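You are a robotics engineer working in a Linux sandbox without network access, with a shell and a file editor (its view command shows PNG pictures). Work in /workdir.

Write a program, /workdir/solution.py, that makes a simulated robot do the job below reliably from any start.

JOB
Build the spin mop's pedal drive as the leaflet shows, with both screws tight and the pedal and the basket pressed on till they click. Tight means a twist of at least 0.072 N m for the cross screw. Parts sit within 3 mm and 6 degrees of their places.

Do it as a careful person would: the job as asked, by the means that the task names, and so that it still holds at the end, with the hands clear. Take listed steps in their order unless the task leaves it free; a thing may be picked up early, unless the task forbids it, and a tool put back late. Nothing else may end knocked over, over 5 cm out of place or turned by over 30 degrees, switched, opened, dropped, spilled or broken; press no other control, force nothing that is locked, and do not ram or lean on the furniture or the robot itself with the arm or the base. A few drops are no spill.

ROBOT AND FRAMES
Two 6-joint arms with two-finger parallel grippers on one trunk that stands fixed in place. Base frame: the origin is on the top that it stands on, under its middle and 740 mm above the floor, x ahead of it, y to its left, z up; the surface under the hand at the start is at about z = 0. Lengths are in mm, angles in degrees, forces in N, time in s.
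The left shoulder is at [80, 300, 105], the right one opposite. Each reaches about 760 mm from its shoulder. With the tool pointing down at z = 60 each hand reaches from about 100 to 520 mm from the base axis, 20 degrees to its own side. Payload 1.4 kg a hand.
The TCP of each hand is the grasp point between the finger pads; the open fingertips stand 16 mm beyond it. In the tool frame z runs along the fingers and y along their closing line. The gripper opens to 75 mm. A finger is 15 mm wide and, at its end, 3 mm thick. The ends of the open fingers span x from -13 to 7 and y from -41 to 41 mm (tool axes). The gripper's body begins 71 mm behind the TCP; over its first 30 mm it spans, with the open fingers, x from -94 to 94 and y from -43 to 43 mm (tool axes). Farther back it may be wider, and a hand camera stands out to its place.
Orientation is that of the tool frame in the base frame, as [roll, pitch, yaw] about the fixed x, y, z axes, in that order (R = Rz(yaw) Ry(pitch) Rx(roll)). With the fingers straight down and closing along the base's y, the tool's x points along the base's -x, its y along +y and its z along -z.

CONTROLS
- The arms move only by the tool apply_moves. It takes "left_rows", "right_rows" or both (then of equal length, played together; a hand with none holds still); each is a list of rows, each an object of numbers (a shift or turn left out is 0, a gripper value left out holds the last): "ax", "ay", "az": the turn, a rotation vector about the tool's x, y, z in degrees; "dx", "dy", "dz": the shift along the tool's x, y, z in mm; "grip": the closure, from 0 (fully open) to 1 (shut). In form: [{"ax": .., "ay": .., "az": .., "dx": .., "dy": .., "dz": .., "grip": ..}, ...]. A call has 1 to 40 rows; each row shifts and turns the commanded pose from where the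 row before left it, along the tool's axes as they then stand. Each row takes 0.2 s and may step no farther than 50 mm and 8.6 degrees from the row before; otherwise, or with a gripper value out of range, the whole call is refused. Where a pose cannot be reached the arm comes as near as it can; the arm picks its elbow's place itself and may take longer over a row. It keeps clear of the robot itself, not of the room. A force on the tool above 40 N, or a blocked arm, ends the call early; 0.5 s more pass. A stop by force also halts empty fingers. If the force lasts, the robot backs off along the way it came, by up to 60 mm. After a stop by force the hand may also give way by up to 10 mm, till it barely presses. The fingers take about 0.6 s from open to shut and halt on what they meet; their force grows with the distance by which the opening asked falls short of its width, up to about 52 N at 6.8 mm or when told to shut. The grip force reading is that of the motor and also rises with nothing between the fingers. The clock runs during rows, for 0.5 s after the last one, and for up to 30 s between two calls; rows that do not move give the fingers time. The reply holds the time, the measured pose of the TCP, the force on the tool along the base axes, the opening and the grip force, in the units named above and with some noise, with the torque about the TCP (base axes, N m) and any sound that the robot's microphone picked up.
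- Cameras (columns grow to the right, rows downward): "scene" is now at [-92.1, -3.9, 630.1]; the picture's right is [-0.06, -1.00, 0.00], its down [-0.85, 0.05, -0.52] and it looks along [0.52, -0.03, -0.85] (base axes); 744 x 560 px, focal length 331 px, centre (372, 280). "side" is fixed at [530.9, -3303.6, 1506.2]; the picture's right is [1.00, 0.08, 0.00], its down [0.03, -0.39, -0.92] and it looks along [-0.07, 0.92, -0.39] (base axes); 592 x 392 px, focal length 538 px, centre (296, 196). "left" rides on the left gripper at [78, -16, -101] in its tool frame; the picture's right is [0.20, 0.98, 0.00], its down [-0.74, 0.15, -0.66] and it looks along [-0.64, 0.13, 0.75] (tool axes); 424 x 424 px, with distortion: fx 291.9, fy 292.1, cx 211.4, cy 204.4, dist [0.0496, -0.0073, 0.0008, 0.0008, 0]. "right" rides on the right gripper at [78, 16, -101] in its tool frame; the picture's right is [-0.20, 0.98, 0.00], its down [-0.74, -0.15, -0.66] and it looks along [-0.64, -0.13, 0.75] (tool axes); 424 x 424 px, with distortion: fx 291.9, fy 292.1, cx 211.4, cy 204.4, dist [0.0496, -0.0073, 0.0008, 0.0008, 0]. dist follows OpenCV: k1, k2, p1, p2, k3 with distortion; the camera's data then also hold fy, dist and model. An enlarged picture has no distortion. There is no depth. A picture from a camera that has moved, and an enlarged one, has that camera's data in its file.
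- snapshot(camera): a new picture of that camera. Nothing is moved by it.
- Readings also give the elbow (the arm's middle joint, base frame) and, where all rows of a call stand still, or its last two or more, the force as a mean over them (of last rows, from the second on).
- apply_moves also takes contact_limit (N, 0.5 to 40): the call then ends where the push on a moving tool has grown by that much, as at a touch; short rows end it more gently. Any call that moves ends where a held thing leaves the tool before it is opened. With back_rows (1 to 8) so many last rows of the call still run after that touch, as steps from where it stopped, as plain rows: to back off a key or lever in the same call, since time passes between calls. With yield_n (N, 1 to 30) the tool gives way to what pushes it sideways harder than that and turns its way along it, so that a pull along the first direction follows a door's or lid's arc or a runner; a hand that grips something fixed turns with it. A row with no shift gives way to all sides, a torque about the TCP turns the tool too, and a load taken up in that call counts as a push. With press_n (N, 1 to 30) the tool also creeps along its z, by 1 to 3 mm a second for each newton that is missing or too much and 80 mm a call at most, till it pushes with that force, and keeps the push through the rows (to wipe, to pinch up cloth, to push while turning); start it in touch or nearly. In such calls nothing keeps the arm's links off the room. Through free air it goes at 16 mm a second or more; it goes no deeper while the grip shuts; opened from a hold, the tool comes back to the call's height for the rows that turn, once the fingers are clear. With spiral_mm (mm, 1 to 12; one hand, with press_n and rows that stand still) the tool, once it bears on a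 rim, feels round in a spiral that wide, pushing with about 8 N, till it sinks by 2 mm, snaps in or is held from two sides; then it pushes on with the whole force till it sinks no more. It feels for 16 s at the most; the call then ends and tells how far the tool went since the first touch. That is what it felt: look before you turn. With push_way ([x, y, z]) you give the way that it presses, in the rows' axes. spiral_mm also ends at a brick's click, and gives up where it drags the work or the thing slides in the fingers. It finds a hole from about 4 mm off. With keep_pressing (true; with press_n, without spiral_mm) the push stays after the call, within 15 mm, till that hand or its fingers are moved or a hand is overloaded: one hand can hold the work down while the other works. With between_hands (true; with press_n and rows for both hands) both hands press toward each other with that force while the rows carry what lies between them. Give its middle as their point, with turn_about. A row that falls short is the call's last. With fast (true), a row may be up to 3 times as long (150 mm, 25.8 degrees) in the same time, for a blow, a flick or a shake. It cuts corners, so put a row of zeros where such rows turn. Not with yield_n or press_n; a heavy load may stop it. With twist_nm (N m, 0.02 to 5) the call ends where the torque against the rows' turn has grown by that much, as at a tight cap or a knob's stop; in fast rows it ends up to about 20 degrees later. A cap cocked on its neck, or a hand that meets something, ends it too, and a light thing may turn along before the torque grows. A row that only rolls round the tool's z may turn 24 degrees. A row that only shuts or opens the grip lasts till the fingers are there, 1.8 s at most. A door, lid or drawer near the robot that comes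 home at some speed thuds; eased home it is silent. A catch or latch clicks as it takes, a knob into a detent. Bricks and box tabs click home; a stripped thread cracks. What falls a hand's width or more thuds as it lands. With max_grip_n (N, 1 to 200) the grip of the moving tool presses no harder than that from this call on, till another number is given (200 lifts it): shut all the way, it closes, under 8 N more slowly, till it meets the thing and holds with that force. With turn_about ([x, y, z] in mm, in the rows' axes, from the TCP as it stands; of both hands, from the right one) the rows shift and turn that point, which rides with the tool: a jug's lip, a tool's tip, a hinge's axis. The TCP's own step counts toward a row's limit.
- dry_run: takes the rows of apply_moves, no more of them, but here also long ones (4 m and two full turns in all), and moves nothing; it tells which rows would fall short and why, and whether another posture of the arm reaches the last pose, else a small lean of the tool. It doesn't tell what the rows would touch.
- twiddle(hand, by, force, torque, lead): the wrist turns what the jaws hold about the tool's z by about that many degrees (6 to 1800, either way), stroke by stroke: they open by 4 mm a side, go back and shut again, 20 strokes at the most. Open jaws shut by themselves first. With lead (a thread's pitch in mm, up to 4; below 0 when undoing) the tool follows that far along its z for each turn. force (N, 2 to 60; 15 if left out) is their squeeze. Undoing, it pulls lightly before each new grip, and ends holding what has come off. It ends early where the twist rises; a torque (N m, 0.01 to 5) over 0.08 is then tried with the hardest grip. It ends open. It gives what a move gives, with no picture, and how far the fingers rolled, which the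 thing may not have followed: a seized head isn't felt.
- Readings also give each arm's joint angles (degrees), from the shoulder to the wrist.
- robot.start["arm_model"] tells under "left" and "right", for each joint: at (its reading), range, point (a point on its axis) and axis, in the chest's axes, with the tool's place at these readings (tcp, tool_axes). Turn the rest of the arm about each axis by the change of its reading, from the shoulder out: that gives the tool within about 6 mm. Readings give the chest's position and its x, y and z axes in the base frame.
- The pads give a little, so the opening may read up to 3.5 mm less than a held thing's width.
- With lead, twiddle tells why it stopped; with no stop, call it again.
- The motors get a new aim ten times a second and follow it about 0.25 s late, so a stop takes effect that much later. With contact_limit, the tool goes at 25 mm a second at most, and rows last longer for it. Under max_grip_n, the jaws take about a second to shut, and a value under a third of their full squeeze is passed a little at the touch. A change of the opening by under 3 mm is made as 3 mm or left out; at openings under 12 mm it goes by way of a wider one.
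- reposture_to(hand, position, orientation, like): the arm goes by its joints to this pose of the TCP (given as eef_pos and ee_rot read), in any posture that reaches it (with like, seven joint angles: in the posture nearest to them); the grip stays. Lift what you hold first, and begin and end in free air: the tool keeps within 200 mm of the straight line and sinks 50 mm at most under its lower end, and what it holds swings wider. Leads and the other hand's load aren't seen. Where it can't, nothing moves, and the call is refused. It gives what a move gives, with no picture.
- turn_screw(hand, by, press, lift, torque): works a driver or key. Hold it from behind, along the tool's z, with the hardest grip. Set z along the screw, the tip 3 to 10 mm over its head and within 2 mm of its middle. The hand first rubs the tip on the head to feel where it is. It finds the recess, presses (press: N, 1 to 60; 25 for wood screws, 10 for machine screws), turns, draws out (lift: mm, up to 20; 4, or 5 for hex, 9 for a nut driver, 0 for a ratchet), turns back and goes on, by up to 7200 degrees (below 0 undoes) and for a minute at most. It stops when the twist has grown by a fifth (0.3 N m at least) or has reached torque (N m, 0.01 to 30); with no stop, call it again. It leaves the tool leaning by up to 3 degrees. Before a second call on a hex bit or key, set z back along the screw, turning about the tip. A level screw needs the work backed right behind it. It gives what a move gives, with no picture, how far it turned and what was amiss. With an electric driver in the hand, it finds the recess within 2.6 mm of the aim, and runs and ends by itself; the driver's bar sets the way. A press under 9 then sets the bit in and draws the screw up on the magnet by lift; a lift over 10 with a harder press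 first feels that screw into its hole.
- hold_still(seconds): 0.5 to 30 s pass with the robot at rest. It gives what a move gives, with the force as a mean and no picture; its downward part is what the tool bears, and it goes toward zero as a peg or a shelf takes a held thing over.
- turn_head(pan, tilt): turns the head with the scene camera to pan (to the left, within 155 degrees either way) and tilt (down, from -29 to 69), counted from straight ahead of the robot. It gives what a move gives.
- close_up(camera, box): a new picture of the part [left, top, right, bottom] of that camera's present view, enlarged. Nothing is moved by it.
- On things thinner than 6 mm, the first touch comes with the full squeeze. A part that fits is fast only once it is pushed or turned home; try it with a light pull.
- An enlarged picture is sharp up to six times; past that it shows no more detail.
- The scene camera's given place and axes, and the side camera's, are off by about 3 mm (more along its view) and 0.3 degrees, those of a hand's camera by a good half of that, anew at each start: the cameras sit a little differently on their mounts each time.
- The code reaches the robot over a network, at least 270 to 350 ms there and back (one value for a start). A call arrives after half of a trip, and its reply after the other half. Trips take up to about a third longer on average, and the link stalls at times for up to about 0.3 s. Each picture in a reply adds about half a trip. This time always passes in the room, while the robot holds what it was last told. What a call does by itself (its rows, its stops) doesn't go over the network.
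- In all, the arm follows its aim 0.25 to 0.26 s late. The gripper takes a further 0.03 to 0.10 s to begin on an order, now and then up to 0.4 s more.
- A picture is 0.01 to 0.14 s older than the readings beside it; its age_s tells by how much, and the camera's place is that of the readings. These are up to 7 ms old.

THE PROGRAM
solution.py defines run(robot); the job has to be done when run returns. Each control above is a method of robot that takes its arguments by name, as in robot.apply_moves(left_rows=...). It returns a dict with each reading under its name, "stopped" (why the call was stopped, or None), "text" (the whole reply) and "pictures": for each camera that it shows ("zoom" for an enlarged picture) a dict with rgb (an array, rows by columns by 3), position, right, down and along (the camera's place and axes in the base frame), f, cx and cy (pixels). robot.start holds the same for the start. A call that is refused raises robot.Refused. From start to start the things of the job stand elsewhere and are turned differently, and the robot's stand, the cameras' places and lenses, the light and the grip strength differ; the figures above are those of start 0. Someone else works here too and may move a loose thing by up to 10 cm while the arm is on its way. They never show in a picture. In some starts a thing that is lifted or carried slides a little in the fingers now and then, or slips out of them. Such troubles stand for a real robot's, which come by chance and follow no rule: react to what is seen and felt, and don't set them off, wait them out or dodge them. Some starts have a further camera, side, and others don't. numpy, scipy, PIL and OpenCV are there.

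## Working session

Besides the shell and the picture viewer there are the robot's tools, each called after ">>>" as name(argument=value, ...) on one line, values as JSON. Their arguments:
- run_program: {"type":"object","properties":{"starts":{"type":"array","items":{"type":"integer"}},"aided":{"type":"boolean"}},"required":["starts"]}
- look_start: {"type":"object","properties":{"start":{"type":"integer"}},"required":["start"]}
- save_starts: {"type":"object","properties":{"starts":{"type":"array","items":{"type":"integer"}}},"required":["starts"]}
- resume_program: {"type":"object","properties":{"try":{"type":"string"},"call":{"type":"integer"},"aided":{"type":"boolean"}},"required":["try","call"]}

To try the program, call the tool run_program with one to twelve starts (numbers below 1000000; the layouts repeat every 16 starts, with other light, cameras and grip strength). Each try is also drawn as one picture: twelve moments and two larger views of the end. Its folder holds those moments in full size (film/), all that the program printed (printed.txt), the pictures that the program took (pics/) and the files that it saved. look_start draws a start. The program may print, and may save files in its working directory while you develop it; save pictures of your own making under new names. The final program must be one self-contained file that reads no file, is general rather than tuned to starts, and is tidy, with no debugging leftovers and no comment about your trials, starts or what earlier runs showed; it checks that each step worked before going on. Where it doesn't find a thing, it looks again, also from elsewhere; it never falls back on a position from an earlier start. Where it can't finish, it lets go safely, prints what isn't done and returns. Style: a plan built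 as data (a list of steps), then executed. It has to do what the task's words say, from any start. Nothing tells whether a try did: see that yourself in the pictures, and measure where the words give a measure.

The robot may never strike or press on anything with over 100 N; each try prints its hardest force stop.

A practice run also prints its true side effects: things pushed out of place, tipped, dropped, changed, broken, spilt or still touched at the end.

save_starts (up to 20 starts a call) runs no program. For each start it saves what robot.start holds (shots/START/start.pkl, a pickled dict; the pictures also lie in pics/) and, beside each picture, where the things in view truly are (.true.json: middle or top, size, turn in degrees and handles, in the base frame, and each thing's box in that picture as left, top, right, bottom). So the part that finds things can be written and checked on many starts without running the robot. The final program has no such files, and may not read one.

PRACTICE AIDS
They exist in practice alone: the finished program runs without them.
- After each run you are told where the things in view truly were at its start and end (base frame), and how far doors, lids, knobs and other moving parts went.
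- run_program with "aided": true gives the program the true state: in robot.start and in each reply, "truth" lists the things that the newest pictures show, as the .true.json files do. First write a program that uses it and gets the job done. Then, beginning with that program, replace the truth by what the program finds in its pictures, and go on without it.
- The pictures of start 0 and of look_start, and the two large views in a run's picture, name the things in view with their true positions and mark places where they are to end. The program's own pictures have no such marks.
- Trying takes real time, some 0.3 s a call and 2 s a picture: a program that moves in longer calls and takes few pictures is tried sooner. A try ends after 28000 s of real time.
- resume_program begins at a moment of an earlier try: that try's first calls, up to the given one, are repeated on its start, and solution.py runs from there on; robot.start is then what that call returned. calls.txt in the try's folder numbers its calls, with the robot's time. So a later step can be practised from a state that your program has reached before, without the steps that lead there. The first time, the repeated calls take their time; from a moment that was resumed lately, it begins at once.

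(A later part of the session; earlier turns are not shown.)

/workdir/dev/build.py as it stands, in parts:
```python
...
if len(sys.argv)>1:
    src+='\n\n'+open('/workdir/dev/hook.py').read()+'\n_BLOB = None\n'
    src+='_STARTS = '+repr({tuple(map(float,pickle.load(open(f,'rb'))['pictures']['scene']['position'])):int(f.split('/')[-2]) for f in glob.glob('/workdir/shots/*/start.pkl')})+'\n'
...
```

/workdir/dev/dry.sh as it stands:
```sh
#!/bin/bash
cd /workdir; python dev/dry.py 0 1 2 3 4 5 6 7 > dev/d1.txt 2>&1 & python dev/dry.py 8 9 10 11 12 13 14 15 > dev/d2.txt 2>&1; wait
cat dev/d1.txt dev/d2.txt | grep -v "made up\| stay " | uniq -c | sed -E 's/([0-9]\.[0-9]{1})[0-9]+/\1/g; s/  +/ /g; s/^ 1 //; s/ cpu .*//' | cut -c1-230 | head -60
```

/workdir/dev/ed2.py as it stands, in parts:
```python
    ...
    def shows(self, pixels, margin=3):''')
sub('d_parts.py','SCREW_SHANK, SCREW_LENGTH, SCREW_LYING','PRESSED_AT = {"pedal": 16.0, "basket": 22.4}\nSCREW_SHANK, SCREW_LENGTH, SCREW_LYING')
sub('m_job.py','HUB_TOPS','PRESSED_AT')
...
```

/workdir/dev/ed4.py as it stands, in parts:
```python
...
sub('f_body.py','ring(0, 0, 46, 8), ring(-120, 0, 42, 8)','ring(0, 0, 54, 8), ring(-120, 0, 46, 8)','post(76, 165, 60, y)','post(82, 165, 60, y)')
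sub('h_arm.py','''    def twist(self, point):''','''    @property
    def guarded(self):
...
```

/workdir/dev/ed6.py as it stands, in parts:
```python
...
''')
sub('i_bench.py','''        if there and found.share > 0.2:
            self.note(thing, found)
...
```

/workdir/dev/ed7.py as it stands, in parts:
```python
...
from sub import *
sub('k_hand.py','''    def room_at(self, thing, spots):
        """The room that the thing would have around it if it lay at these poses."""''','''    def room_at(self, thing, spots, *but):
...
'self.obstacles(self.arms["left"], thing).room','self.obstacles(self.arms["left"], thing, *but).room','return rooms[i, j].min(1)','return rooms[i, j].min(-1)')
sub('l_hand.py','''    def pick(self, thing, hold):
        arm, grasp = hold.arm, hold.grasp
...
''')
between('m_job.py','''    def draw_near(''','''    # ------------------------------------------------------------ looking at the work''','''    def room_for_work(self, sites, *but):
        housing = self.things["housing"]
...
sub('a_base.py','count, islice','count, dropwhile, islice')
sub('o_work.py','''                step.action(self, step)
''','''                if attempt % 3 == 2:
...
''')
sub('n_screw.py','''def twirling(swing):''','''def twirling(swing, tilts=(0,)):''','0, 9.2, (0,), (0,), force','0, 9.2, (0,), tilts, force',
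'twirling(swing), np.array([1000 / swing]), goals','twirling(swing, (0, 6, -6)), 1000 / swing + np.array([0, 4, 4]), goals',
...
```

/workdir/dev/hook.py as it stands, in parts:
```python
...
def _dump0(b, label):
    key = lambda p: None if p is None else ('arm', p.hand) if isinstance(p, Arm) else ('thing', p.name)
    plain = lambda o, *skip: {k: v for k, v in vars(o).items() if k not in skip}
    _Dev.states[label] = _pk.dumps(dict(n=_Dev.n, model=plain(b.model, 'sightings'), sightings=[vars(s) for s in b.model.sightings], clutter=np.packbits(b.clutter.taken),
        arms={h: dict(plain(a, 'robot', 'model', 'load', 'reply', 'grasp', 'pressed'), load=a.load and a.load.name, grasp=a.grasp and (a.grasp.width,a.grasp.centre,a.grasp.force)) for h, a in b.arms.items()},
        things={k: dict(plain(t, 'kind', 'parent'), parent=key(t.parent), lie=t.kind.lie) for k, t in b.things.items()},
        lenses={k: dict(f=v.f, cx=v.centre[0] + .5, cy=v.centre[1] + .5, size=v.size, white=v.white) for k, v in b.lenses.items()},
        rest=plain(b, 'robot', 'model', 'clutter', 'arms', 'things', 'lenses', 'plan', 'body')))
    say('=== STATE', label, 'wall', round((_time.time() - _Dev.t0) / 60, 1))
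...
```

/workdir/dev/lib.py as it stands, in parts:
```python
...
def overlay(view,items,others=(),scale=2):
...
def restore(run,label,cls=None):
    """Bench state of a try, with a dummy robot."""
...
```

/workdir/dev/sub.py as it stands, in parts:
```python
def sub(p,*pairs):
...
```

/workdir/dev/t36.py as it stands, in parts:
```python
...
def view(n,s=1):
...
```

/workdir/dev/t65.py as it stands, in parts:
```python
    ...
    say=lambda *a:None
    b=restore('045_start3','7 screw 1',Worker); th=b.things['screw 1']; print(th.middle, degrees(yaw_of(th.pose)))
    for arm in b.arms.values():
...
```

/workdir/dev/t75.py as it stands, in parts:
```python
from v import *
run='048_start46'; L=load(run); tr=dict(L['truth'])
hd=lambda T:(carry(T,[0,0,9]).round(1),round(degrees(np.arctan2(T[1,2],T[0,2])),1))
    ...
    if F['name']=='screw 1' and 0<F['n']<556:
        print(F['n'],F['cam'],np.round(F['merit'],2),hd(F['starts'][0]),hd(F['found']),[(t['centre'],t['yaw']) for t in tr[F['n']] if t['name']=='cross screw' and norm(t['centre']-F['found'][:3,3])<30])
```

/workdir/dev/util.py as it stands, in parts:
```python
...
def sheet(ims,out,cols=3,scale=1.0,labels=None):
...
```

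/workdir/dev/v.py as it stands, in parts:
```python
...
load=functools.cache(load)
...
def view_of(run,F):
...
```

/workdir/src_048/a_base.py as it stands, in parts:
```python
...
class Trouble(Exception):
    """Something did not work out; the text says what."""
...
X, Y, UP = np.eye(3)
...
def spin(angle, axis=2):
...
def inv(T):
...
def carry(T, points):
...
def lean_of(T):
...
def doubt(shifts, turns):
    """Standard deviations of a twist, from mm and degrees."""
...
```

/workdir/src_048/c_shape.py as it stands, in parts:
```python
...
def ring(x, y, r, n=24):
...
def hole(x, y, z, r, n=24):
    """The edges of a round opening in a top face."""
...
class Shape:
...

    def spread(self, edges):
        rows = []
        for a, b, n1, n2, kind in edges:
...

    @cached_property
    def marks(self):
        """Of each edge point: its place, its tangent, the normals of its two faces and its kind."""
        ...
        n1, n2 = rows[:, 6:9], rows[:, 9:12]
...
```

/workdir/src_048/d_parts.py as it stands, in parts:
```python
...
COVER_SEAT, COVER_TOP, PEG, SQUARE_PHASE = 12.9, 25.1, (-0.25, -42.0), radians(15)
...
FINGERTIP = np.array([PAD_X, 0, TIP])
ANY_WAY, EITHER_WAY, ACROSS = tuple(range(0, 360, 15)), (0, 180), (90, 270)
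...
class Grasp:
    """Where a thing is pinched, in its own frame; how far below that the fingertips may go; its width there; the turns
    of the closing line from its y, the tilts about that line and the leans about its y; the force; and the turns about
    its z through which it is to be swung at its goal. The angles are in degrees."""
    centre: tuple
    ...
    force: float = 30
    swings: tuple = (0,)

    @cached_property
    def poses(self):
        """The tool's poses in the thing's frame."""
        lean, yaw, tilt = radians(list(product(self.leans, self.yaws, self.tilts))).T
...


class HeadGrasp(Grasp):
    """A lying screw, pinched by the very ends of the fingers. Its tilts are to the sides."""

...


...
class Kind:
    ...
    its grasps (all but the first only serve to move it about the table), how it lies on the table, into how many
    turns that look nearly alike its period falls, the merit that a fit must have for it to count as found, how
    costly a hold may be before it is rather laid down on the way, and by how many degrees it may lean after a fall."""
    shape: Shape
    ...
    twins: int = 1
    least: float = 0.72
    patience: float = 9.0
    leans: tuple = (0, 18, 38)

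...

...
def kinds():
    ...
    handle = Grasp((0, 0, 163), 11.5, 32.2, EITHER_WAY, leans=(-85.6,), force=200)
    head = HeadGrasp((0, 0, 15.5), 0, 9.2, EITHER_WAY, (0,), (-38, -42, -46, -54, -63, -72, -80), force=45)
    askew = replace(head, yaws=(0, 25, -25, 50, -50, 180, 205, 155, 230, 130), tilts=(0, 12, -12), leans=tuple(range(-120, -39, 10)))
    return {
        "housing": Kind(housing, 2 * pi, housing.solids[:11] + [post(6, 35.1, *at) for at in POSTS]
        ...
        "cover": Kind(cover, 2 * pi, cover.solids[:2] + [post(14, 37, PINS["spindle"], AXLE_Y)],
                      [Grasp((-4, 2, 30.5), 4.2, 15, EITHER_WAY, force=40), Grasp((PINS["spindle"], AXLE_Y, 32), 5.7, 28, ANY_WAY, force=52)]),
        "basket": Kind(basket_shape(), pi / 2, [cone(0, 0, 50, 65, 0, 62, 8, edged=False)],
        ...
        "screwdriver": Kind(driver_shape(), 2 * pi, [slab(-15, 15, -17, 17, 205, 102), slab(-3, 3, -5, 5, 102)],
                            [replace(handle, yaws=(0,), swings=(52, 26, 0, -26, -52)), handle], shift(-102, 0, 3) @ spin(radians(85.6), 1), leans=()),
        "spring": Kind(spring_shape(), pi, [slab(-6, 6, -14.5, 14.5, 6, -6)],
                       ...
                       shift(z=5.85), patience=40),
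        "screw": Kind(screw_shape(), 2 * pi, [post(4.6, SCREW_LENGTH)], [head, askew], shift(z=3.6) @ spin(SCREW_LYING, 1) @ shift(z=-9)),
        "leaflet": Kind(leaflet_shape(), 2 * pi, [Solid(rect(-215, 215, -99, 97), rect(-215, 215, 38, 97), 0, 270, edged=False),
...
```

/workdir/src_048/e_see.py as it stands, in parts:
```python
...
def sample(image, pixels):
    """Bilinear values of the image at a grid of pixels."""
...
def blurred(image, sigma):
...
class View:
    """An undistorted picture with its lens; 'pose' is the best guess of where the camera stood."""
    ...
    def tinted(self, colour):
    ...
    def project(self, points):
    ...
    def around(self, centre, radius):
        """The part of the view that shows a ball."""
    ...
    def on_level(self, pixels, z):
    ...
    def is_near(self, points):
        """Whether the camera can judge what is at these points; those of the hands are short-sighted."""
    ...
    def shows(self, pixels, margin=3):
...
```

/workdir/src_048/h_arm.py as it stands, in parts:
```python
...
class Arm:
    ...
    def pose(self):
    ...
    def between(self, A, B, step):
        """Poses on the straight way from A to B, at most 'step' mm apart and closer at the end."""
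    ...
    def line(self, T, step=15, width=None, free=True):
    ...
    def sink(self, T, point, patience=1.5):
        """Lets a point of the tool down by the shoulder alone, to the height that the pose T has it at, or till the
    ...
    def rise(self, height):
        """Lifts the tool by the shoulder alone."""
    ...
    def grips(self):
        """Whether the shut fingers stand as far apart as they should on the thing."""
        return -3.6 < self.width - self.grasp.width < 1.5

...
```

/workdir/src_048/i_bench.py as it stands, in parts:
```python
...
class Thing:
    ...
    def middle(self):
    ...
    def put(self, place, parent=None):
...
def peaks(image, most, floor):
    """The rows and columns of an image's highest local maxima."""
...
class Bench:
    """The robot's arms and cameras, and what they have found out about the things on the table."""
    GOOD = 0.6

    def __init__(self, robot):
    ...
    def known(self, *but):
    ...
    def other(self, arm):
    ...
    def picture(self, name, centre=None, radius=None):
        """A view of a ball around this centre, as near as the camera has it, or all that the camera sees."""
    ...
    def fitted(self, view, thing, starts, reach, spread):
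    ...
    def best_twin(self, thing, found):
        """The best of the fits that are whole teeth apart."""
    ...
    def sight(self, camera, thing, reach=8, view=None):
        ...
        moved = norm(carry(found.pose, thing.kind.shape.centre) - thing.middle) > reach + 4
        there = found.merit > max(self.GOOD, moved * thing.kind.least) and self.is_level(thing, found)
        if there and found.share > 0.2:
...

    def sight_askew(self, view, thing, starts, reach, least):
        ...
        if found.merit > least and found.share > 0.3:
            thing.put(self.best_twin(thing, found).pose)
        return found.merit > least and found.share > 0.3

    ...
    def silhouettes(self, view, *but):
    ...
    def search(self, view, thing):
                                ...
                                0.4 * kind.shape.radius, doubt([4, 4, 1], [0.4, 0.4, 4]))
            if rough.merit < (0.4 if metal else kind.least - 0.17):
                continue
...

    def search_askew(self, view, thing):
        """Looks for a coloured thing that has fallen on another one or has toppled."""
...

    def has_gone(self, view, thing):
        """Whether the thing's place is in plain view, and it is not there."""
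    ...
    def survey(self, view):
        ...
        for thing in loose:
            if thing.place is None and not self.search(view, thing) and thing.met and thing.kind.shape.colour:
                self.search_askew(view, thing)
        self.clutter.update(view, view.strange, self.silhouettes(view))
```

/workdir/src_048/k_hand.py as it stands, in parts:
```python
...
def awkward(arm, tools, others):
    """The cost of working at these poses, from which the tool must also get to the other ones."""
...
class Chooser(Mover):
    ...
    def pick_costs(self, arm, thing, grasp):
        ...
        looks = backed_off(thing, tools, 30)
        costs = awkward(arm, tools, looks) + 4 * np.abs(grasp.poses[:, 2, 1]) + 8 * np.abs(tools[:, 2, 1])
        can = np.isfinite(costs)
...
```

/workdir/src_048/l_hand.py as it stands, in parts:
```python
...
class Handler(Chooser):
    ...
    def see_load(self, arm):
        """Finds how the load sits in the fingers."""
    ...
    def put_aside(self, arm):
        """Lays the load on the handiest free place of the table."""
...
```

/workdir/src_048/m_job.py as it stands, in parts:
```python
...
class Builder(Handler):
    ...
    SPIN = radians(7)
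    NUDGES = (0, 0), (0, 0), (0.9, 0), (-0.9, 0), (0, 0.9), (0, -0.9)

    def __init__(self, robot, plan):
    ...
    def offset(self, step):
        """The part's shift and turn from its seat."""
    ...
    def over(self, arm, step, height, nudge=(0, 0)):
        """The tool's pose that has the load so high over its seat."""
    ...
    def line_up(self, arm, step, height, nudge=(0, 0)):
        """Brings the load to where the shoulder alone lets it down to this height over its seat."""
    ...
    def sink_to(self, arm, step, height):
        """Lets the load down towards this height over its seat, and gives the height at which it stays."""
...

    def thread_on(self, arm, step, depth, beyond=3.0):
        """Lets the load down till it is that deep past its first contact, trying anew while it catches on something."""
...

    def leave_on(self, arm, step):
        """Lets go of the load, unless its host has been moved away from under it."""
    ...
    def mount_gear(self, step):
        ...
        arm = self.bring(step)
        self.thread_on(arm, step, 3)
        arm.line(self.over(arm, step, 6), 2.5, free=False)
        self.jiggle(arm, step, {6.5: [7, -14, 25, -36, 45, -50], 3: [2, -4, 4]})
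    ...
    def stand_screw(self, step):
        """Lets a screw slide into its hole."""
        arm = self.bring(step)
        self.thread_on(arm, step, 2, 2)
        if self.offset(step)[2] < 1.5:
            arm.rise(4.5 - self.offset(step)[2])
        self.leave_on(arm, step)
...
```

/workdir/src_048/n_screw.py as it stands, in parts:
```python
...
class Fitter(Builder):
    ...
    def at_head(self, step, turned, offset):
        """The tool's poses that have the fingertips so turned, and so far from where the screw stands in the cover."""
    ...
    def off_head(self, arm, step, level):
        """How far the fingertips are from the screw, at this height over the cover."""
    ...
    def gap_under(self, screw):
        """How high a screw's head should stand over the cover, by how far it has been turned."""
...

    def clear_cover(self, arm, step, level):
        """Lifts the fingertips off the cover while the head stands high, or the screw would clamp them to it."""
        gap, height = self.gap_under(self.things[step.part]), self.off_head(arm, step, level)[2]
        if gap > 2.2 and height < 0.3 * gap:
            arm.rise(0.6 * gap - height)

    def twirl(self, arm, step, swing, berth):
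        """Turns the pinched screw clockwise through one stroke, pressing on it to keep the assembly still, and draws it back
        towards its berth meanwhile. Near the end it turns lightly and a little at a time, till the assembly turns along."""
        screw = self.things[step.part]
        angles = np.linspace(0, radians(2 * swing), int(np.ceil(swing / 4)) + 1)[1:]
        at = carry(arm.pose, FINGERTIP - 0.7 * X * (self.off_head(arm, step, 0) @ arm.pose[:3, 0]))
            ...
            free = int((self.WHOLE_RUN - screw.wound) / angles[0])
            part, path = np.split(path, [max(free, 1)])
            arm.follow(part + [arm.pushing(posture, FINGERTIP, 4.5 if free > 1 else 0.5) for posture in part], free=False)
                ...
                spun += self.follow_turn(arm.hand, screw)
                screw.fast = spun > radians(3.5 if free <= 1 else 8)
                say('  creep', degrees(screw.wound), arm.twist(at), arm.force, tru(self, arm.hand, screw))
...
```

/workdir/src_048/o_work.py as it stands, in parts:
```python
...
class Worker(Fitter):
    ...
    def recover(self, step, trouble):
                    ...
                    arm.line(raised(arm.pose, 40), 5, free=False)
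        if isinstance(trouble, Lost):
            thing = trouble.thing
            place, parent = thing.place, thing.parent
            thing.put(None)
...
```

```bash
cd /workdir/dev; cat > e1.py <<'E'
from sub import *
# parts
sub('d_parts.py','''the tilts about that line and the leans about its y; the force; and the turns about
    its z through which it is to be swung at its goal. The angles are in degrees."""''','''the tilts about that line and the leans about its y; the force; the turns about its z through
    which it is to be swung at its goal; how much further than to that width the fingers may shut; and how ill it is liked. Angles are in degrees."""''',
'''    swings: tuple = (0,)

''','''    swings: tuple = (0,)
    give: float = 3.6
    cost: float = 0.0

''',
'''class HeadGrasp(Grasp):''','class LowGrasp(Grasp):','head = HeadGrasp(','head = LowGrasp(',
''' its period falls, the merit that a fit must have for it to count as found, how
    costly a hold may be before it is rather laid down on the way, and by''',''' its period falls, how costly a hold may be before it is rather laid down on the way,
    and by''',
'    least: float = 0.72\n','',
'''    @cached_property
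    def hull(self):''','''    def unrolled(self, T):
        """The pose T; a round thing that lies on its side is rolled to have the usual side down."""
        return T @ spin(np.arctan2(-T[2, 1], -T[2, 0]) * (self.lie[2, 2] < 0.5))

    @cached_property
    def hull(self):''',
'''    askew = replace(head, yaws=(0, 25, -25, 50, -50, 180, 205, 155, 230, 130), tilts=(0, 12, -12), leans=tuple(range(-120, -39, 10)))
''','''    askew = replace(head, yaws=(0, 25, -25, 180, 205, 155), tilts=(0, 10, -10), leans=tuple(range(-120, -39, 10)))
    shank = replace(askew, centre=(0, 0, 7), tilts=(0, 6, -6), give=7.5, cost=5)
    knob = Grasp((-4, 2, 30.5), 4.2, 15, EITHER_WAY, force=40)
''',
'[Grasp((-4, 2, 30.5), 4.2, 15, EITHER_WAY, force=40), Grasp(','[replace(knob, tilts=knob.tilts[:7]), knob, Grasp(',
'leans=()),','leans=(0, 12)),','[head, askew]','[head, askew, shank]')
sub('h_arm.py','-3.6 < self.width','-self.grasp.give < self.width')
sub('k_hand.py','costs = awkward(arm, tools, looks) +','costs = grasp.cost + awkward(arm, tools, looks) +')
sub('l_hand.py','HeadGrasp','LowGrasp')
sub('i_bench.py','''about the things on the table."""
    GOOD = 0.6''','''about the things on the table.
    A fit needs the merit GOOD to bear out a thing where it is expected, and SURE to find it elsewhere."""
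    GOOD, SURE = 0.6, 0.72''',
'moved * thing.kind.least','moved * self.SURE','kind.least - 0.17','0.55','kind.least','self.SURE',
'thing.put(self.best_twin(thing, found).pose)','thing.put(thing.kind.unrolled(self.best_twin(thing, found).pose))',
'''    def has_gone(''','''    def search_on_cover(self, view, thing):
        """Looks for a metal thing that lies on the cover, or leans in one of its holes."""
        cover, kind = self.things["cover"], thing.kind
        if cover.place is None or cover.parent:
            return
        pixels = view.project(carry(cover.pose, np.stack(np.broadcast_arrays(*np.ogrid[-85:86, -46:47], COVER_TOP), -1)))
        bare = sample(1 - np.maximum(view.tinted("teal"), view.tinted("red")), pixels) * view.shows(pixels)
        screws = [other for other in self.known(thing) if other.parent is cover and not other.kind.shape.colour]
        poses = (spin(radians(np.arange(0, 360, 15)))[:, None] @ spin(-radians(kind.leans), 1)).reshape(-1, 4, 4) @ pose(kind.lie[:3, :3])
        for i, j in peaks(blurred(bare, 4), 4, 0.25):
            point = view.on_level(pixels[i, j], cover.pose[2, 3] + COVER_TOP + 4)
            if view.is_near(point) and all(norm(other.middle[:2] - point[:2]) > 8 for other in screws):
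                near, starts = self.picture(view.camera, point, 30), pose(at=point) @ poses @ pose(at=-kind.shape.centre)
                thing.put(inv(cover.pose) @ starts[0], cover)
                found = max((self.fitted(near, thing, some, 6, doubt([3, 3, 1.5], 6)) for some in np.array_split(starts, 6)), key=lambda f: f.merit)
                if found.merit > 0.65:
                    return thing.put(inv(cover.pose) @ kind.unrolled(found.pose), cover)
        thing.put(None)

    def has_gone(''',
''' and thing.met and thing.kind.shape.colour:
                self.search_askew(view, thing)''',''' and thing.met:
                (self.search_askew if thing.kind.shape.colour else self.search_on_cover)(view, thing)''')
between('m_job.py','    def thread_on(','    def leave_on(','''    def thread_on(self, arm, step, depth, beyond=3.0, wide=0.9):
        """Lets the load down till it is that deep past its first contact. While it catches on something, it is tried
        so many mm wide of its seat, all round; the shift that has worked is given."""
        for nudge in np.r_[np.zeros((2, 2)), ring(0, 0, wide, 5)[[0, 2, 4, 1, 3]]]:
            self.line_up(arm, step, step.entry, nudge)
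            if self.sink_to(arm, step, step.entry - depth - beyond) < step.entry - depth:
                return nudge
            arm.rise(8)
            self.see_load(arm)
        arm.line(self.over(arm, step, step.lift), 6)
        self.put_aside(arm)
        raise Trouble(f"the {step.part} does not go into its place")

''')
sub('m_job.py','    NUDGES = (0, 0), (0, 0), (0.9, 0), (-0.9, 0), (0, 0.9), (0, -0.9)\n','',
'''        self.thread_on(arm, step, 3)
        arm.line(self.over(arm, step, 7), 2.5''','''        nudge = self.thread_on(arm, step, 3, wide=2.8)
        arm.line(self.over(arm, step, 7, nudge), 2.5''',
'''"""Lets a screw slide into its hole."""''','''"""Leads a screw through the cover into its post, and lets it slide the last few mm to the thread."""''',
'''self.thread_on(arm, step, 2, 2)
        if self.offset(step)[2] < 1.5:
            arm.rise(4.5 - self.offset(step)[2])''','''self.thread_on(arm, step, 3.9, 1.9, 1.1)
        if self.offset(step)[2] < 1:
            arm.rise(3 - self.offset(step)[2])''')
between('n_screw.py','    def clear_cover(','    def twirl(','''    def clear_cover(self, arm, step, level):
        """Lifts the fingertips off the cover as far as the head allows, or the screw would clamp them to it."""
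        gap, height = self.gap_under(self.things[step.part]), self.off_head(arm, step, level)[2]
        least = min(gap + 0.4, 1.5 + 0.4 * gap)
        if gap > 1.1 and height < least:
            arm.rise(least + 0.5 - height)
        if self.off_head(arm, step, level)[2] > gap + 2.3:
            arm.goal = arm.q
            arm.sink(self.at_head(step, arm.pose[:3, :3], (level + least) * UP), FINGERTIP, 0.9)

''')
sub('n_screw.py','[max(free, 1)]','[np.clip(free, 1, 9)]','screw.fast = spun > radians','screw.fast = free <= 9 and spun > radians',
'''towards its berth meanwhile. Near the end it turns lightly and a little at a time, till the assembly turns along."""''',
'''towards its berth meanwhile. The assembly is watched on the way. Near the end the screw is turned lightly and a little at a time, till that turns along."""''')
sub('o_work.py','''        if isinstance(trouble, Lost):
            thing = trouble.thing
''','''        part = self.things[step.part]
        if isinstance(trouble, Lost) or part.place is not None and not part.parent and part.askew:
            thing = trouble.thing if isinstance(trouble, Lost) else part
''')
sub('dev/hook.py',"(a.grasp.width,a.grasp.centre,a.grasp.force)","(a.grasp.width,a.grasp.centre,a.grasp.force)")
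E
python e1.py; grep -n "least" ../src/*.py | grep -v "least room\|def sight_askew\|> least\|planes" | cut -c1-140; sed -n '/^def ring/,/^$/p' ../src/c_shape.py
cat > t78.py <<'E'
from v import *
say=lambda *a:print(*a)
G=Bench.fitted.__globals__; G['say']=say
ims=[];lab=[]
for run,label,name,first in (('048_start46','7 screw 1','screw 1',600),('048_start42','8 screw 2','screw 2',810)):
    L=load(run); b=restore(run,label,Worker); th=b.things[name]; tr=dict(L['truth'])
    Fs=[F for F in L['fits'] if F['n']>first and F['name']=='cover' and F['merit'][0]>.8]
    for F in [F for F in Fs if F['cam']=='scene'][:2]+[F for F in Fs if F['cam']!='scene'][:4]:
        v=view_of(run,F); b.things['cover'].put(F['found']); th.put(None)
        def pic(cam,c,r):
            z=2; w=v.around(c,r); return View(dict(rgb=cv2.resize(w.raw,None,fx=z,fy=z,interpolation=cv2.INTER_CUBIC),f=w.f*z,cx=(w.centre[0]+.5)*z,cy=(w.centre[1]+.5)*z),v.pose,v.white,v.covers,'scene')
        b.picture=pic; fits=[]; f0=Bench.fitted
        b.fitted=lambda *a:(fits.append(f0(b,*a)),fits[-1])[1]
        t=time.time(); b.search_on_cover(v,th)
        print(run,F['n'],F['cam'],round(time.time()-t,1),np.round([f.merit for f in fits],2),th.place is not None and (th.middle,degrees(lean_of(th.pose)).round()),[t['centre'] for t in tr[F['n']] if t['name']=='cross screw' and t['centre'][2]>20])
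        if fits: f=max(fits,key=lambda f:f.merit); ims.append(cv2.resize(overlay(f.view,[(th.kind.shape,f.pose)],(),1),(280,280))); lab.append(str(F['n']))
sheet(ims,'a.png',6,1,lab)
E
python t78.py
```

```text
../src/n_screw.py:62:        least = min(gap + 0.4, 1.5 + 0.4 * gap)
../src/n_screw.py:63:        if gap > 1.1 and height < least:
../src/n_screw.py:64:            arm.rise(least + 0.5 - height)
../src/n_screw.py:67:            arm.sink(self.at_head(step, arm.pose[:3, :3], (level + least) * UP), FINGERTIP, 0.9)
def ring(x, y, r, n=24):
    a = np.arange(n) * 2 * pi / n
    return np.c_[x + r * cos(a), y + r * sin(a)]

048_start46 617 scene 0.5 [0.43 0.46 0.84 0.48 0.48 0.45] (array([372.73, 122.56,  43.35]), np.float64(78.0)) [[372.0, 121.0, 42.0]]
048_start46 634 scene 0.5 [0.45 0.5  0.84 0.47 0.5  0.38] (array([375.16, 123.11,  40.22]), np.float64(78.0)) [[372.0, 121.0, 42.0]]
048_start46 607 right 0.5 [0.52 0.41 0.54 0.52 0.53 0.65] False [[372.0, 121.0, 42.0]]
048_start46 669 right 0.5 [0.56 0.42 0.8  0.58 0.53 0.53] (array([374.43, 123.32,  41.82]), np.float64(79.0)) [[372.0, 121.0, 42.0]]
048_start46 674 right 0.5 [0.55 0.62 0.81 0.57 0.52 0.53] (array([372.65, 124.05,  39.79]), np.float64(78.0)) [[372.0, 121.0, 42.0]]
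048_start46 679 right 0.5 [0.54 0.51 0.68 0.56 0.45 0.45] (array([373.51, 120.54,  46.25]), np.float64(80.0)) [[372.0, 121.0, 42.0]]
048_start42 840 scene 0.1 [] False [[312.0, 463.0, 39.0], [247.0, 468.0, 43.0]]
048_start42 869 scene 0.5 [0.52 0.34 0.31 0.71 0.7  0.61] (array([316.83, 467.62,  39.34]), np.float64(42.0)) [[312.0, 463.0, 39.0], [247.0, 468.0, 43.0]]
048_start42 812 left 0.5 [0.82 0.67 0.72 0.62 0.63 0.81] (array([243.22, 474.41,  38.02]), np.float64(39.0)) [[312.0, 463.0, 39.0], [247.0, 468.0, 43.0]]
048_start42 815 left 0.5 [0.83 0.62 0.65 0.69 0.64 0.79] (array([243.3 , 474.24,  38.09]), np.float64(39.0)) [[312.0, 463.0, 39.0], [247.0, 468.0, 43.0]]
048_start42 820 left 0.5 [0.82 0.74 0.59 0.56 0.6  0.78] (array([247.95, 473.01,  32.99]), np.float64(47.0)) [[312.0, 463.0, 39.0], [247.0, 468.0, 43.0]]
048_start42 825 left 0.5 [0.63 0.66 0.71 0.64 0.7  0.79] (array([310.7 , 469.86,  41.49]), np.float64(53.0)) [[312.0, 463.0, 39.0], [247.0, 468.0, 43.0]]
```

View /workdir/pics/a.png

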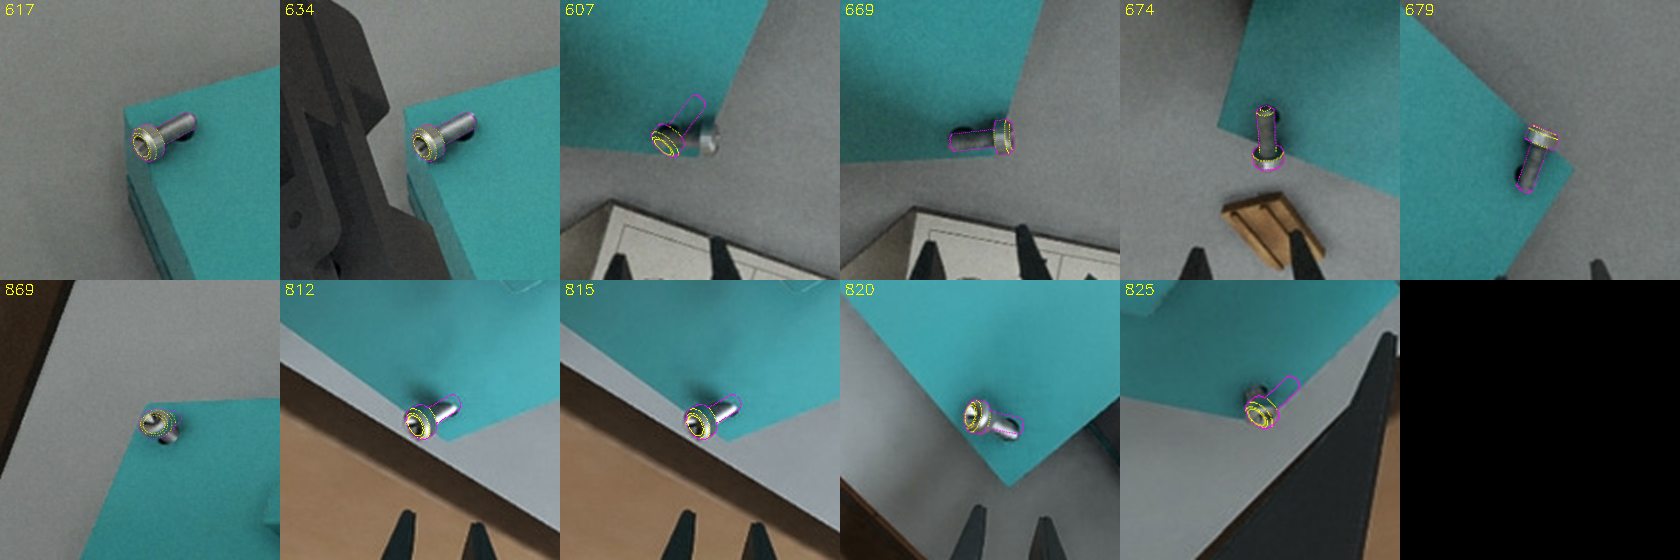

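```bash
cd /workdir/dev; cat > e2.py <<'E'
from sub import *
between('i_bench.py','    def search_on_cover(','    def has_gone(','''    def search_on_cover(self, view, thing):
        """Looks for a metal thing that lies on the cover, or leans in one of its holes."""
        cover, kind = self.things["cover"], thing.kind
        if cover.place is None or cover.parent or not view.is_near(cover.middle):
            return
        pixels = view.project(carry(cover.pose, np.stack(np.broadcast_arrays(*np.ogrid[-85:86, -46:47], COVER_TOP), -1)))
        bare = 1 - np.maximum(view.tinted("teal"), view.tinted("red"))
        bare[self.silhouettes(view, thing, *(other for other in self.known() if other.kind.shape.colour or other.parent is not cover)) > 0] = 0
        poses = (spin(radians(np.arange(0, 360, 15)))[:, None] @ spin(-radians(kind.leans), 1)).reshape(-1, 4, 4) @ pose(kind.lie[:3, :3])
        level, centred = cover.pose[2, 3] + COVER_TOP + 4.3, pose(at=-kind.shape.centre)
        for i, j in peaks(blurred(sample(bare, pixels) * view.shows(pixels), 4), 4, 0.25):
            point = view.on_level(pixels[i, j], level)
            near = self.picture(view.camera, point, 30)
            fits = [self.fitted(near, thing, some, 6, doubt([3, 3, 1.5], 6)) for some in np.array_split(pose(at=point) @ poses @ centred, 6)]
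            found = max(fits, key=lambda f: f.merit * (f.share > 0.7))
            if found.merit > 0.65 and found.share > 0.7:
                middle = near.on_level(near.project(carry(found.pose, kind.shape.centre)), level)
                return thing.put(inv(cover.pose) @ kind.unrolled(pose(found.pose[:3, :3], middle) @ centred), cover)

''')
E
python e2.py; sed -i 's/\[f.merit for f in fits\]/[f.merit*(f.share>.7) for f in fits]/' t78.py; python t78.py | cut -c1-150; cd ..; dev/dry.sh
```

```text
048_start46 617 scene 0.6 [0.43 0.46 0.84 0.48 0.5  0.45] (array([372.64, 122.54,  43.46]), np.float64(78.0)) [[372.0, 121.0, 42.0]]
048_start46 634 scene 0.6 [0.43 0.49 0.85 0.48 0.5  0.42] (array([372.86, 122.56,  43.18]), np.float64(78.0)) [[372.0, 121.0, 42.0]]
048_start46 607 right 0.5 [0.56 0.41 0.52 0.49 0.   0.51] False [[372.0, 121.0, 42.0]]
048_start46 669 right 0.5 [0.55 0.41 0.77 0.57 0.54 0.56] (array([372.75, 121.67,  43.34]), np.float64(78.0)) [[372.0, 121.0, 42.0]]
048_start46 674 right 0.5 [0.53 0.   0.8  0.6  0.5  0.53] (array([374.37, 121.53,  42.68]), np.float64(78.0)) [[372.0, 121.0, 42.0]]
048_start46 679 right 0.5 [0.5  0.48 0.68 0.56 0.46 0.46] (array([373.87, 121.12,  44.92]), np.float64(80.0)) [[372.0, 121.0, 42.0]]
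048_start42 840 scene 0.1 [] False [[312.0, 463.0, 39.0], [247.0, 468.0, 43.0]]
048_start42 869 scene 0.5 [0.83 0.38 0.47 0.41 0.49 0.55] (array([246.96, 469.63,  42.67]), np.float64(37.0)) [[312.0, 463.0, 39.0], [247.0, 468.0, 43
048_start42 812 left 0.5 [0.82 0.   0.   0.59 0.65 0.79] (array([246.33, 469.97,  41.56]), np.float64(39.0)) [[312.0, 463.0, 39.0], [247.0, 468.0, 43.
048_start42 815 left 0.5 [0.83 0.   0.   0.68 0.61 0.8 ] (array([246.35, 469.96,  41.56]), np.float64(39.0)) [[312.0, 463.0, 39.0], [247.0, 468.0, 43.
048_start42 820 left 0.5 [0.8  0.72 0.61 0.55 0.61 0.79] (array([247.03, 471.38,  40.74]), np.float64(39.0)) [[312.0, 463.0, 39.0], [247.0, 468.0, 43.
048_start42 825 left 0.5 [0.89 0.62 0.65 0.63 0.61 0.91] (array([248.25, 469.99,  42.66]), np.float64(37.0)) [[312.0, 463.0, 39.0], [247.0, 468.0, 43.
0 rows 5374
site [375. -55.] -30 68.0 bar 8 | spring 7 | yellow 1 | spindl 1 | white 2 | cover 3 | screw 8 | screw 8 | screwd 7 | screwd 4 | screwd 3 | pedal 2 | basket 2
1 rows 6243
site [360. 211.] 180 75.0 bar 5 | spring 7 | yellow 1 | spindl 3 | white 1 | cover 3 | screw 19/16 | screw 8 | screw 8 | screwd 6 | screwd 4 | screwd 2 | pedal inf/9 | pedal 2 | basket inf/7 | basket 2
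2 rows 5936
site [ 355. -115.] 120 84.0 bar 6 | spring 7 | yellow 3 | spindl 2 | white 1 | cover 2 | screw inf/16 | screw 8 | screw inf/18 | screw 8 | screwd 13/13 | screwd 8 | screwd 1 | pedal 3 | basket 2
3 rows 6265
site [180. -9.] 180 73.0 bar 4 | spring 7 | yellow 1 | spindl 1 | white 1 | cover 3 | screw inf/21 | screw 8 | screw inf/16 | screw 8 | screwd 12/13 | screwd 8 | screwd 1 | pedal 10/9 | pedal 2 | basket 2
4 rows 6294
site [345. 425.] -120 120.0 bar 4 | spring inf/13 | spring 5 | yellow 1 | spindl 1 | white 1 | cover inf/10 | cover 2 | screw 9 | screw 12/16 | screwd inf/14 | screwd 6 | screwd 4 | screwd inf/9 | screwd 3 | pedal inf/8 | pedal 2 
5 rows 5554
site [400. -11.] 0 78.0 bar 4 | spring 7 | yellow 2 | spindl 2 | white 1 | cover 5 | screw inf/17 | screw 8 | screw 10/16 | screwd 9 | screwd 9/12 | screwd 1 | pedal 5 | basket 3
6 rows 5832
site [ 379. -222.] -111 78.0 bar 4 | spring 7 | yellow 2 | spindl 2 | white 1 | cover inf/7 | cover 2 | screw 28/16 | screw 8 | screw 15/15 | screwd 7 | screwd 5 | screwd 2 | pedal inf/9 | pedal 2 | basket 2
7 rows 5391
site [ 380. -101.] 114 82.0 bar 5 | spring 7 | yellow 1 | spindl 3 | white 3 | cover inf/8 | cover 2 | screw 10/16 | screw inf/17 | screw 9 | screwd 12/14 | screwd 8 | screwd 1 | pedal 6 | basket 3
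8 rows 5562
site [372. 17.] -87 71.0 bar 4 | spring 7 | yellow 2 | spindl 1 | white 2 | cover inf/7 | cover 2 | screw 8 | screw inf/16 | screw 8 | screwd 8 | screwd 7 | screwd 1 | pedal 2 | basket 2
9 rows 5852
site [395. -75.] -30 79.0 bar 7 | spring 7 | yellow 1 | spindl 2 | white 2 | cover 3 | screw inf/16 | screw 8 | screw 9/16 | screwd 10/12 | screwd 12/11 | screwd 6 | screwd inf/9 | screwd 2 | pedal 5 | basket 3
Trying to lay the toothed bar in its channel: the right hand cannot reach that far.
10 rows 5016
site [400. 9.] 0 76.0 bar 7 | bar 3 | spring 7 | yellow 1 | spindl 2 | white 1 | cover 3 | screw 8 | screw 9 | screwd 9 | screwd 9 | screwd 1 | pedal 3 | basket 3
11 rows 6059
site [255. 115.] -150 73.0 bar 4 | spring 6 | yellow 3 | spindl 1 | white 1 | cover 2 | screw inf/18 | screw 8 | screw inf/20 | screw 8 | screwd 7 | screwd 5 | screwd 1 | pedal inf/8 | pedal 2 | basket 3
12 rows 5486
site [345. 25.] 30 71.0 bar 4 | spring 6 | yellow 1 | spindl 2 | white 1 | cover 2 | screw 12/16 | screw 9 | screwd 11/13 | screwd 13/12 | screwd 6 | screwd 5 | pedal 2 | basket 3
13 rows 5702
site [380. -51.] 0 75.0 bar 4 | spring 7 | yellow 1 | spindl 2 | white 1 | cover 4 | screw inf/16 | screw 8 | screw 9/16 | screwd 10/12 | screwd 11/12 | screwd 1 | pedal 3 | basket 2
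14 rows 5804
site [405. 35.] -60 75.0 bar 6 | spring 7 | yellow 1 | spindl 2 | white 1 | cover 4 | screw 7 | screw 19/16 | screw 8 | screwd inf/14 | screwd 6 | screwd 4 | screwd inf/9 | screwd 3 | pedal 3 | basket 3
15 rows 5542
site [325. 55.] -60 73.0 bar 4 | spring 7 | yellow 1 | spindl 2 | white 3 | cover 4 | screw inf/16 | screw 8 | screw 11/16 | screwd 9/12 | screwd 8 | screwd 1 | pedal 2 | basket 2
```

```bash
cd /workdir && ls && wc -l src/*.py && cat dev/m3.py && cat dev/m17.py | head -80 && cat dev/build.py
```

```text
dev
k0.py
mont.py
old
pics
runs
shots
solution.py
src
src_041
src_042
src_043
src_043b
src_044
src_045
src_047
src_048
start0
   114 src/a_base.py
    61 src/b_kin.py
   139 src/c_shape.py
   227 src/d_parts.py
   301 src/e_see.py
    95 src/f_body.py
   103 src/g_model.py
   257 src/h_arm.py
   360 src/i_bench.py
   178 src/j_move.py
   123 src/k_hand.py
   183 src/l_hand.py
   343 src/m_job.py
   250 src/n_screw.py
    87 src/o_work.py
    32 src/y_plan.py
    11 src/z_run.py
  2864 total
def rel(b,step):
    x=b.offset(step); return np.r_[x[:3],degrees(x[3:])].round(1)
def tru(b,cam,screw):
    if not _Dev.last: return ''
    T=_Dev.last; c=[t for t in T if t['name']=='gear cover']; s=[t for t in T if t['name'].startswith('cross screw') and 'driver' not in t['name'] and norm(np.array(t['centre'][:2])-screw.middle[:2])<30]
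    return (s and c and round((s[0]['yaw']-c[0]['yaw'])%360)),c and c[0]['yaw'],s and s[0]['centre']
def run(robot):
    first=0
    if _BLOB: b=_restore(Worker,robot,_BLOB); first=int(_LABEL.split()[0]) if _LABEL[0].isdigit() else _FIRST
    else: b=Worker(robot,PLAN); b.get_ready()
    b.ATTEMPTS=_ATTEMPTS
    try:
        for k,step in list(enumerate(PLAN))[first:]:
            if k in _SKIP: continue
            _dump(b,f'{k} {step.part}')
            b.perform(step)
        _dump(b,'end'); print('ALL DONE')
    except Trouble as t: print('GAVE UP at',k,t); say('GAVE UP',t)
    b.wind_up()
_ATTEMPTS=6; _SKIP=(); _FIRST=0; _Dev.wall=185
def rel(b,step):
    x=b.offset(step); return np.r_[x[:3],degrees(x[3:])].round(1)
def tru(b,cam,screw):
    if not _Dev.last: return ''
    T=_Dev.last; c=[t for t in T if t['name']=='gear cover']; s=[t for t in T if t['name'].startswith('cross screw') and 'driver' not in t['name'] and norm(np.array(t['centre'][:2])-screw.middle[:2])<30]
    return (s and c and round((s[0]['yaw']-c[0]['yaw'])%360)),c and c[0]['yaw'],s and s[0]['centre']

def run(robot):
    n=_STARTS.get(tuple(map(float,robot.start['pictures']['scene']['position'])),100); say('start',n); _Dev.cap=1200; _Dev.wall=55
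    b=Worker(robot,PLAN); b.get_ready(); b.ATTEMPTS=4
    steps=[0,1,4,6,14,15] if n in (5,6,9,10,12) else [0,1,4,6,15,14] if n==13 else [0,6,7,9,11,13] if n in (0,1,3) else [0,6,8,10,12,13]
    if n in (6,10):
        push=Arm.push; Arm.push=lambda s,*a: None if s.load else push(s,*a)
    for k in steps:
        step=PLAN[k]
        if step.mate=='yellow gear' or k==2 and 1 not in steps: step=replace(step,mate=None)
        _dump(b,f'{k} {step.part}')
        try:
            if (n,k) in ((1,7),(12,6)): b.slide_work(step); say('SLID')
            b.perform(step)
        except Trouble as t:
            print('GAVE UP at',k,t); say('GAVE UP',t); b.wind_up()
            if k in (6,7,8): break
    _dump(b,'end'); print('END'); b.wind_up()
"""build.py [dev main file] [try state-label]   (no args: the final program)"""
import sys,glob,pickle,base64,zlib
src='\n\n'.join(open(f).read().strip('\n')+'\n' for f in sorted(glob.glob('/workdir/src/[a-z]_*.py')))
if len(sys.argv)>1:
    src+='\n\n'+open('/workdir/dev/hook.py').read()+'\n_BLOB = None\n'
    src+='_STARTS = '+repr({tuple(map(float,pickle.load(open(f,'rb'))['pictures']['scene']['position'])):int(f.split('/')[-2]) for f in glob.glob('/workdir/shots/*/start.pkl')})+'\n'
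    if len(sys.argv)>2:
        sys.path.insert(0,'/workdir/dev'); import util; blob=util.load(sys.argv[2])['states'][sys.argv[3]]
        src+=f"_LABEL = {sys.argv[3]!r}\n_BLOB = _zl.decompress(_b64.b64decode({base64.b64encode(zlib.compress(blob))!r}))\n"
        print('resume at call',pickle.loads(blob)['n'])
    src+=open('/workdir/dev/'+sys.argv[1]).read()+'\nrun = _guard(run)\n'
else:
    import re
    src=''.join(l for l in src.splitlines(True) if not re.match(r' *(say|_dump)\(',l))
    assert not re.search(r'\b(say|rel|tru|_dump)\(|_tb',src)
compile(src,'solution.py','exec'); open('/workdir/solution.py','w').write(src)
```

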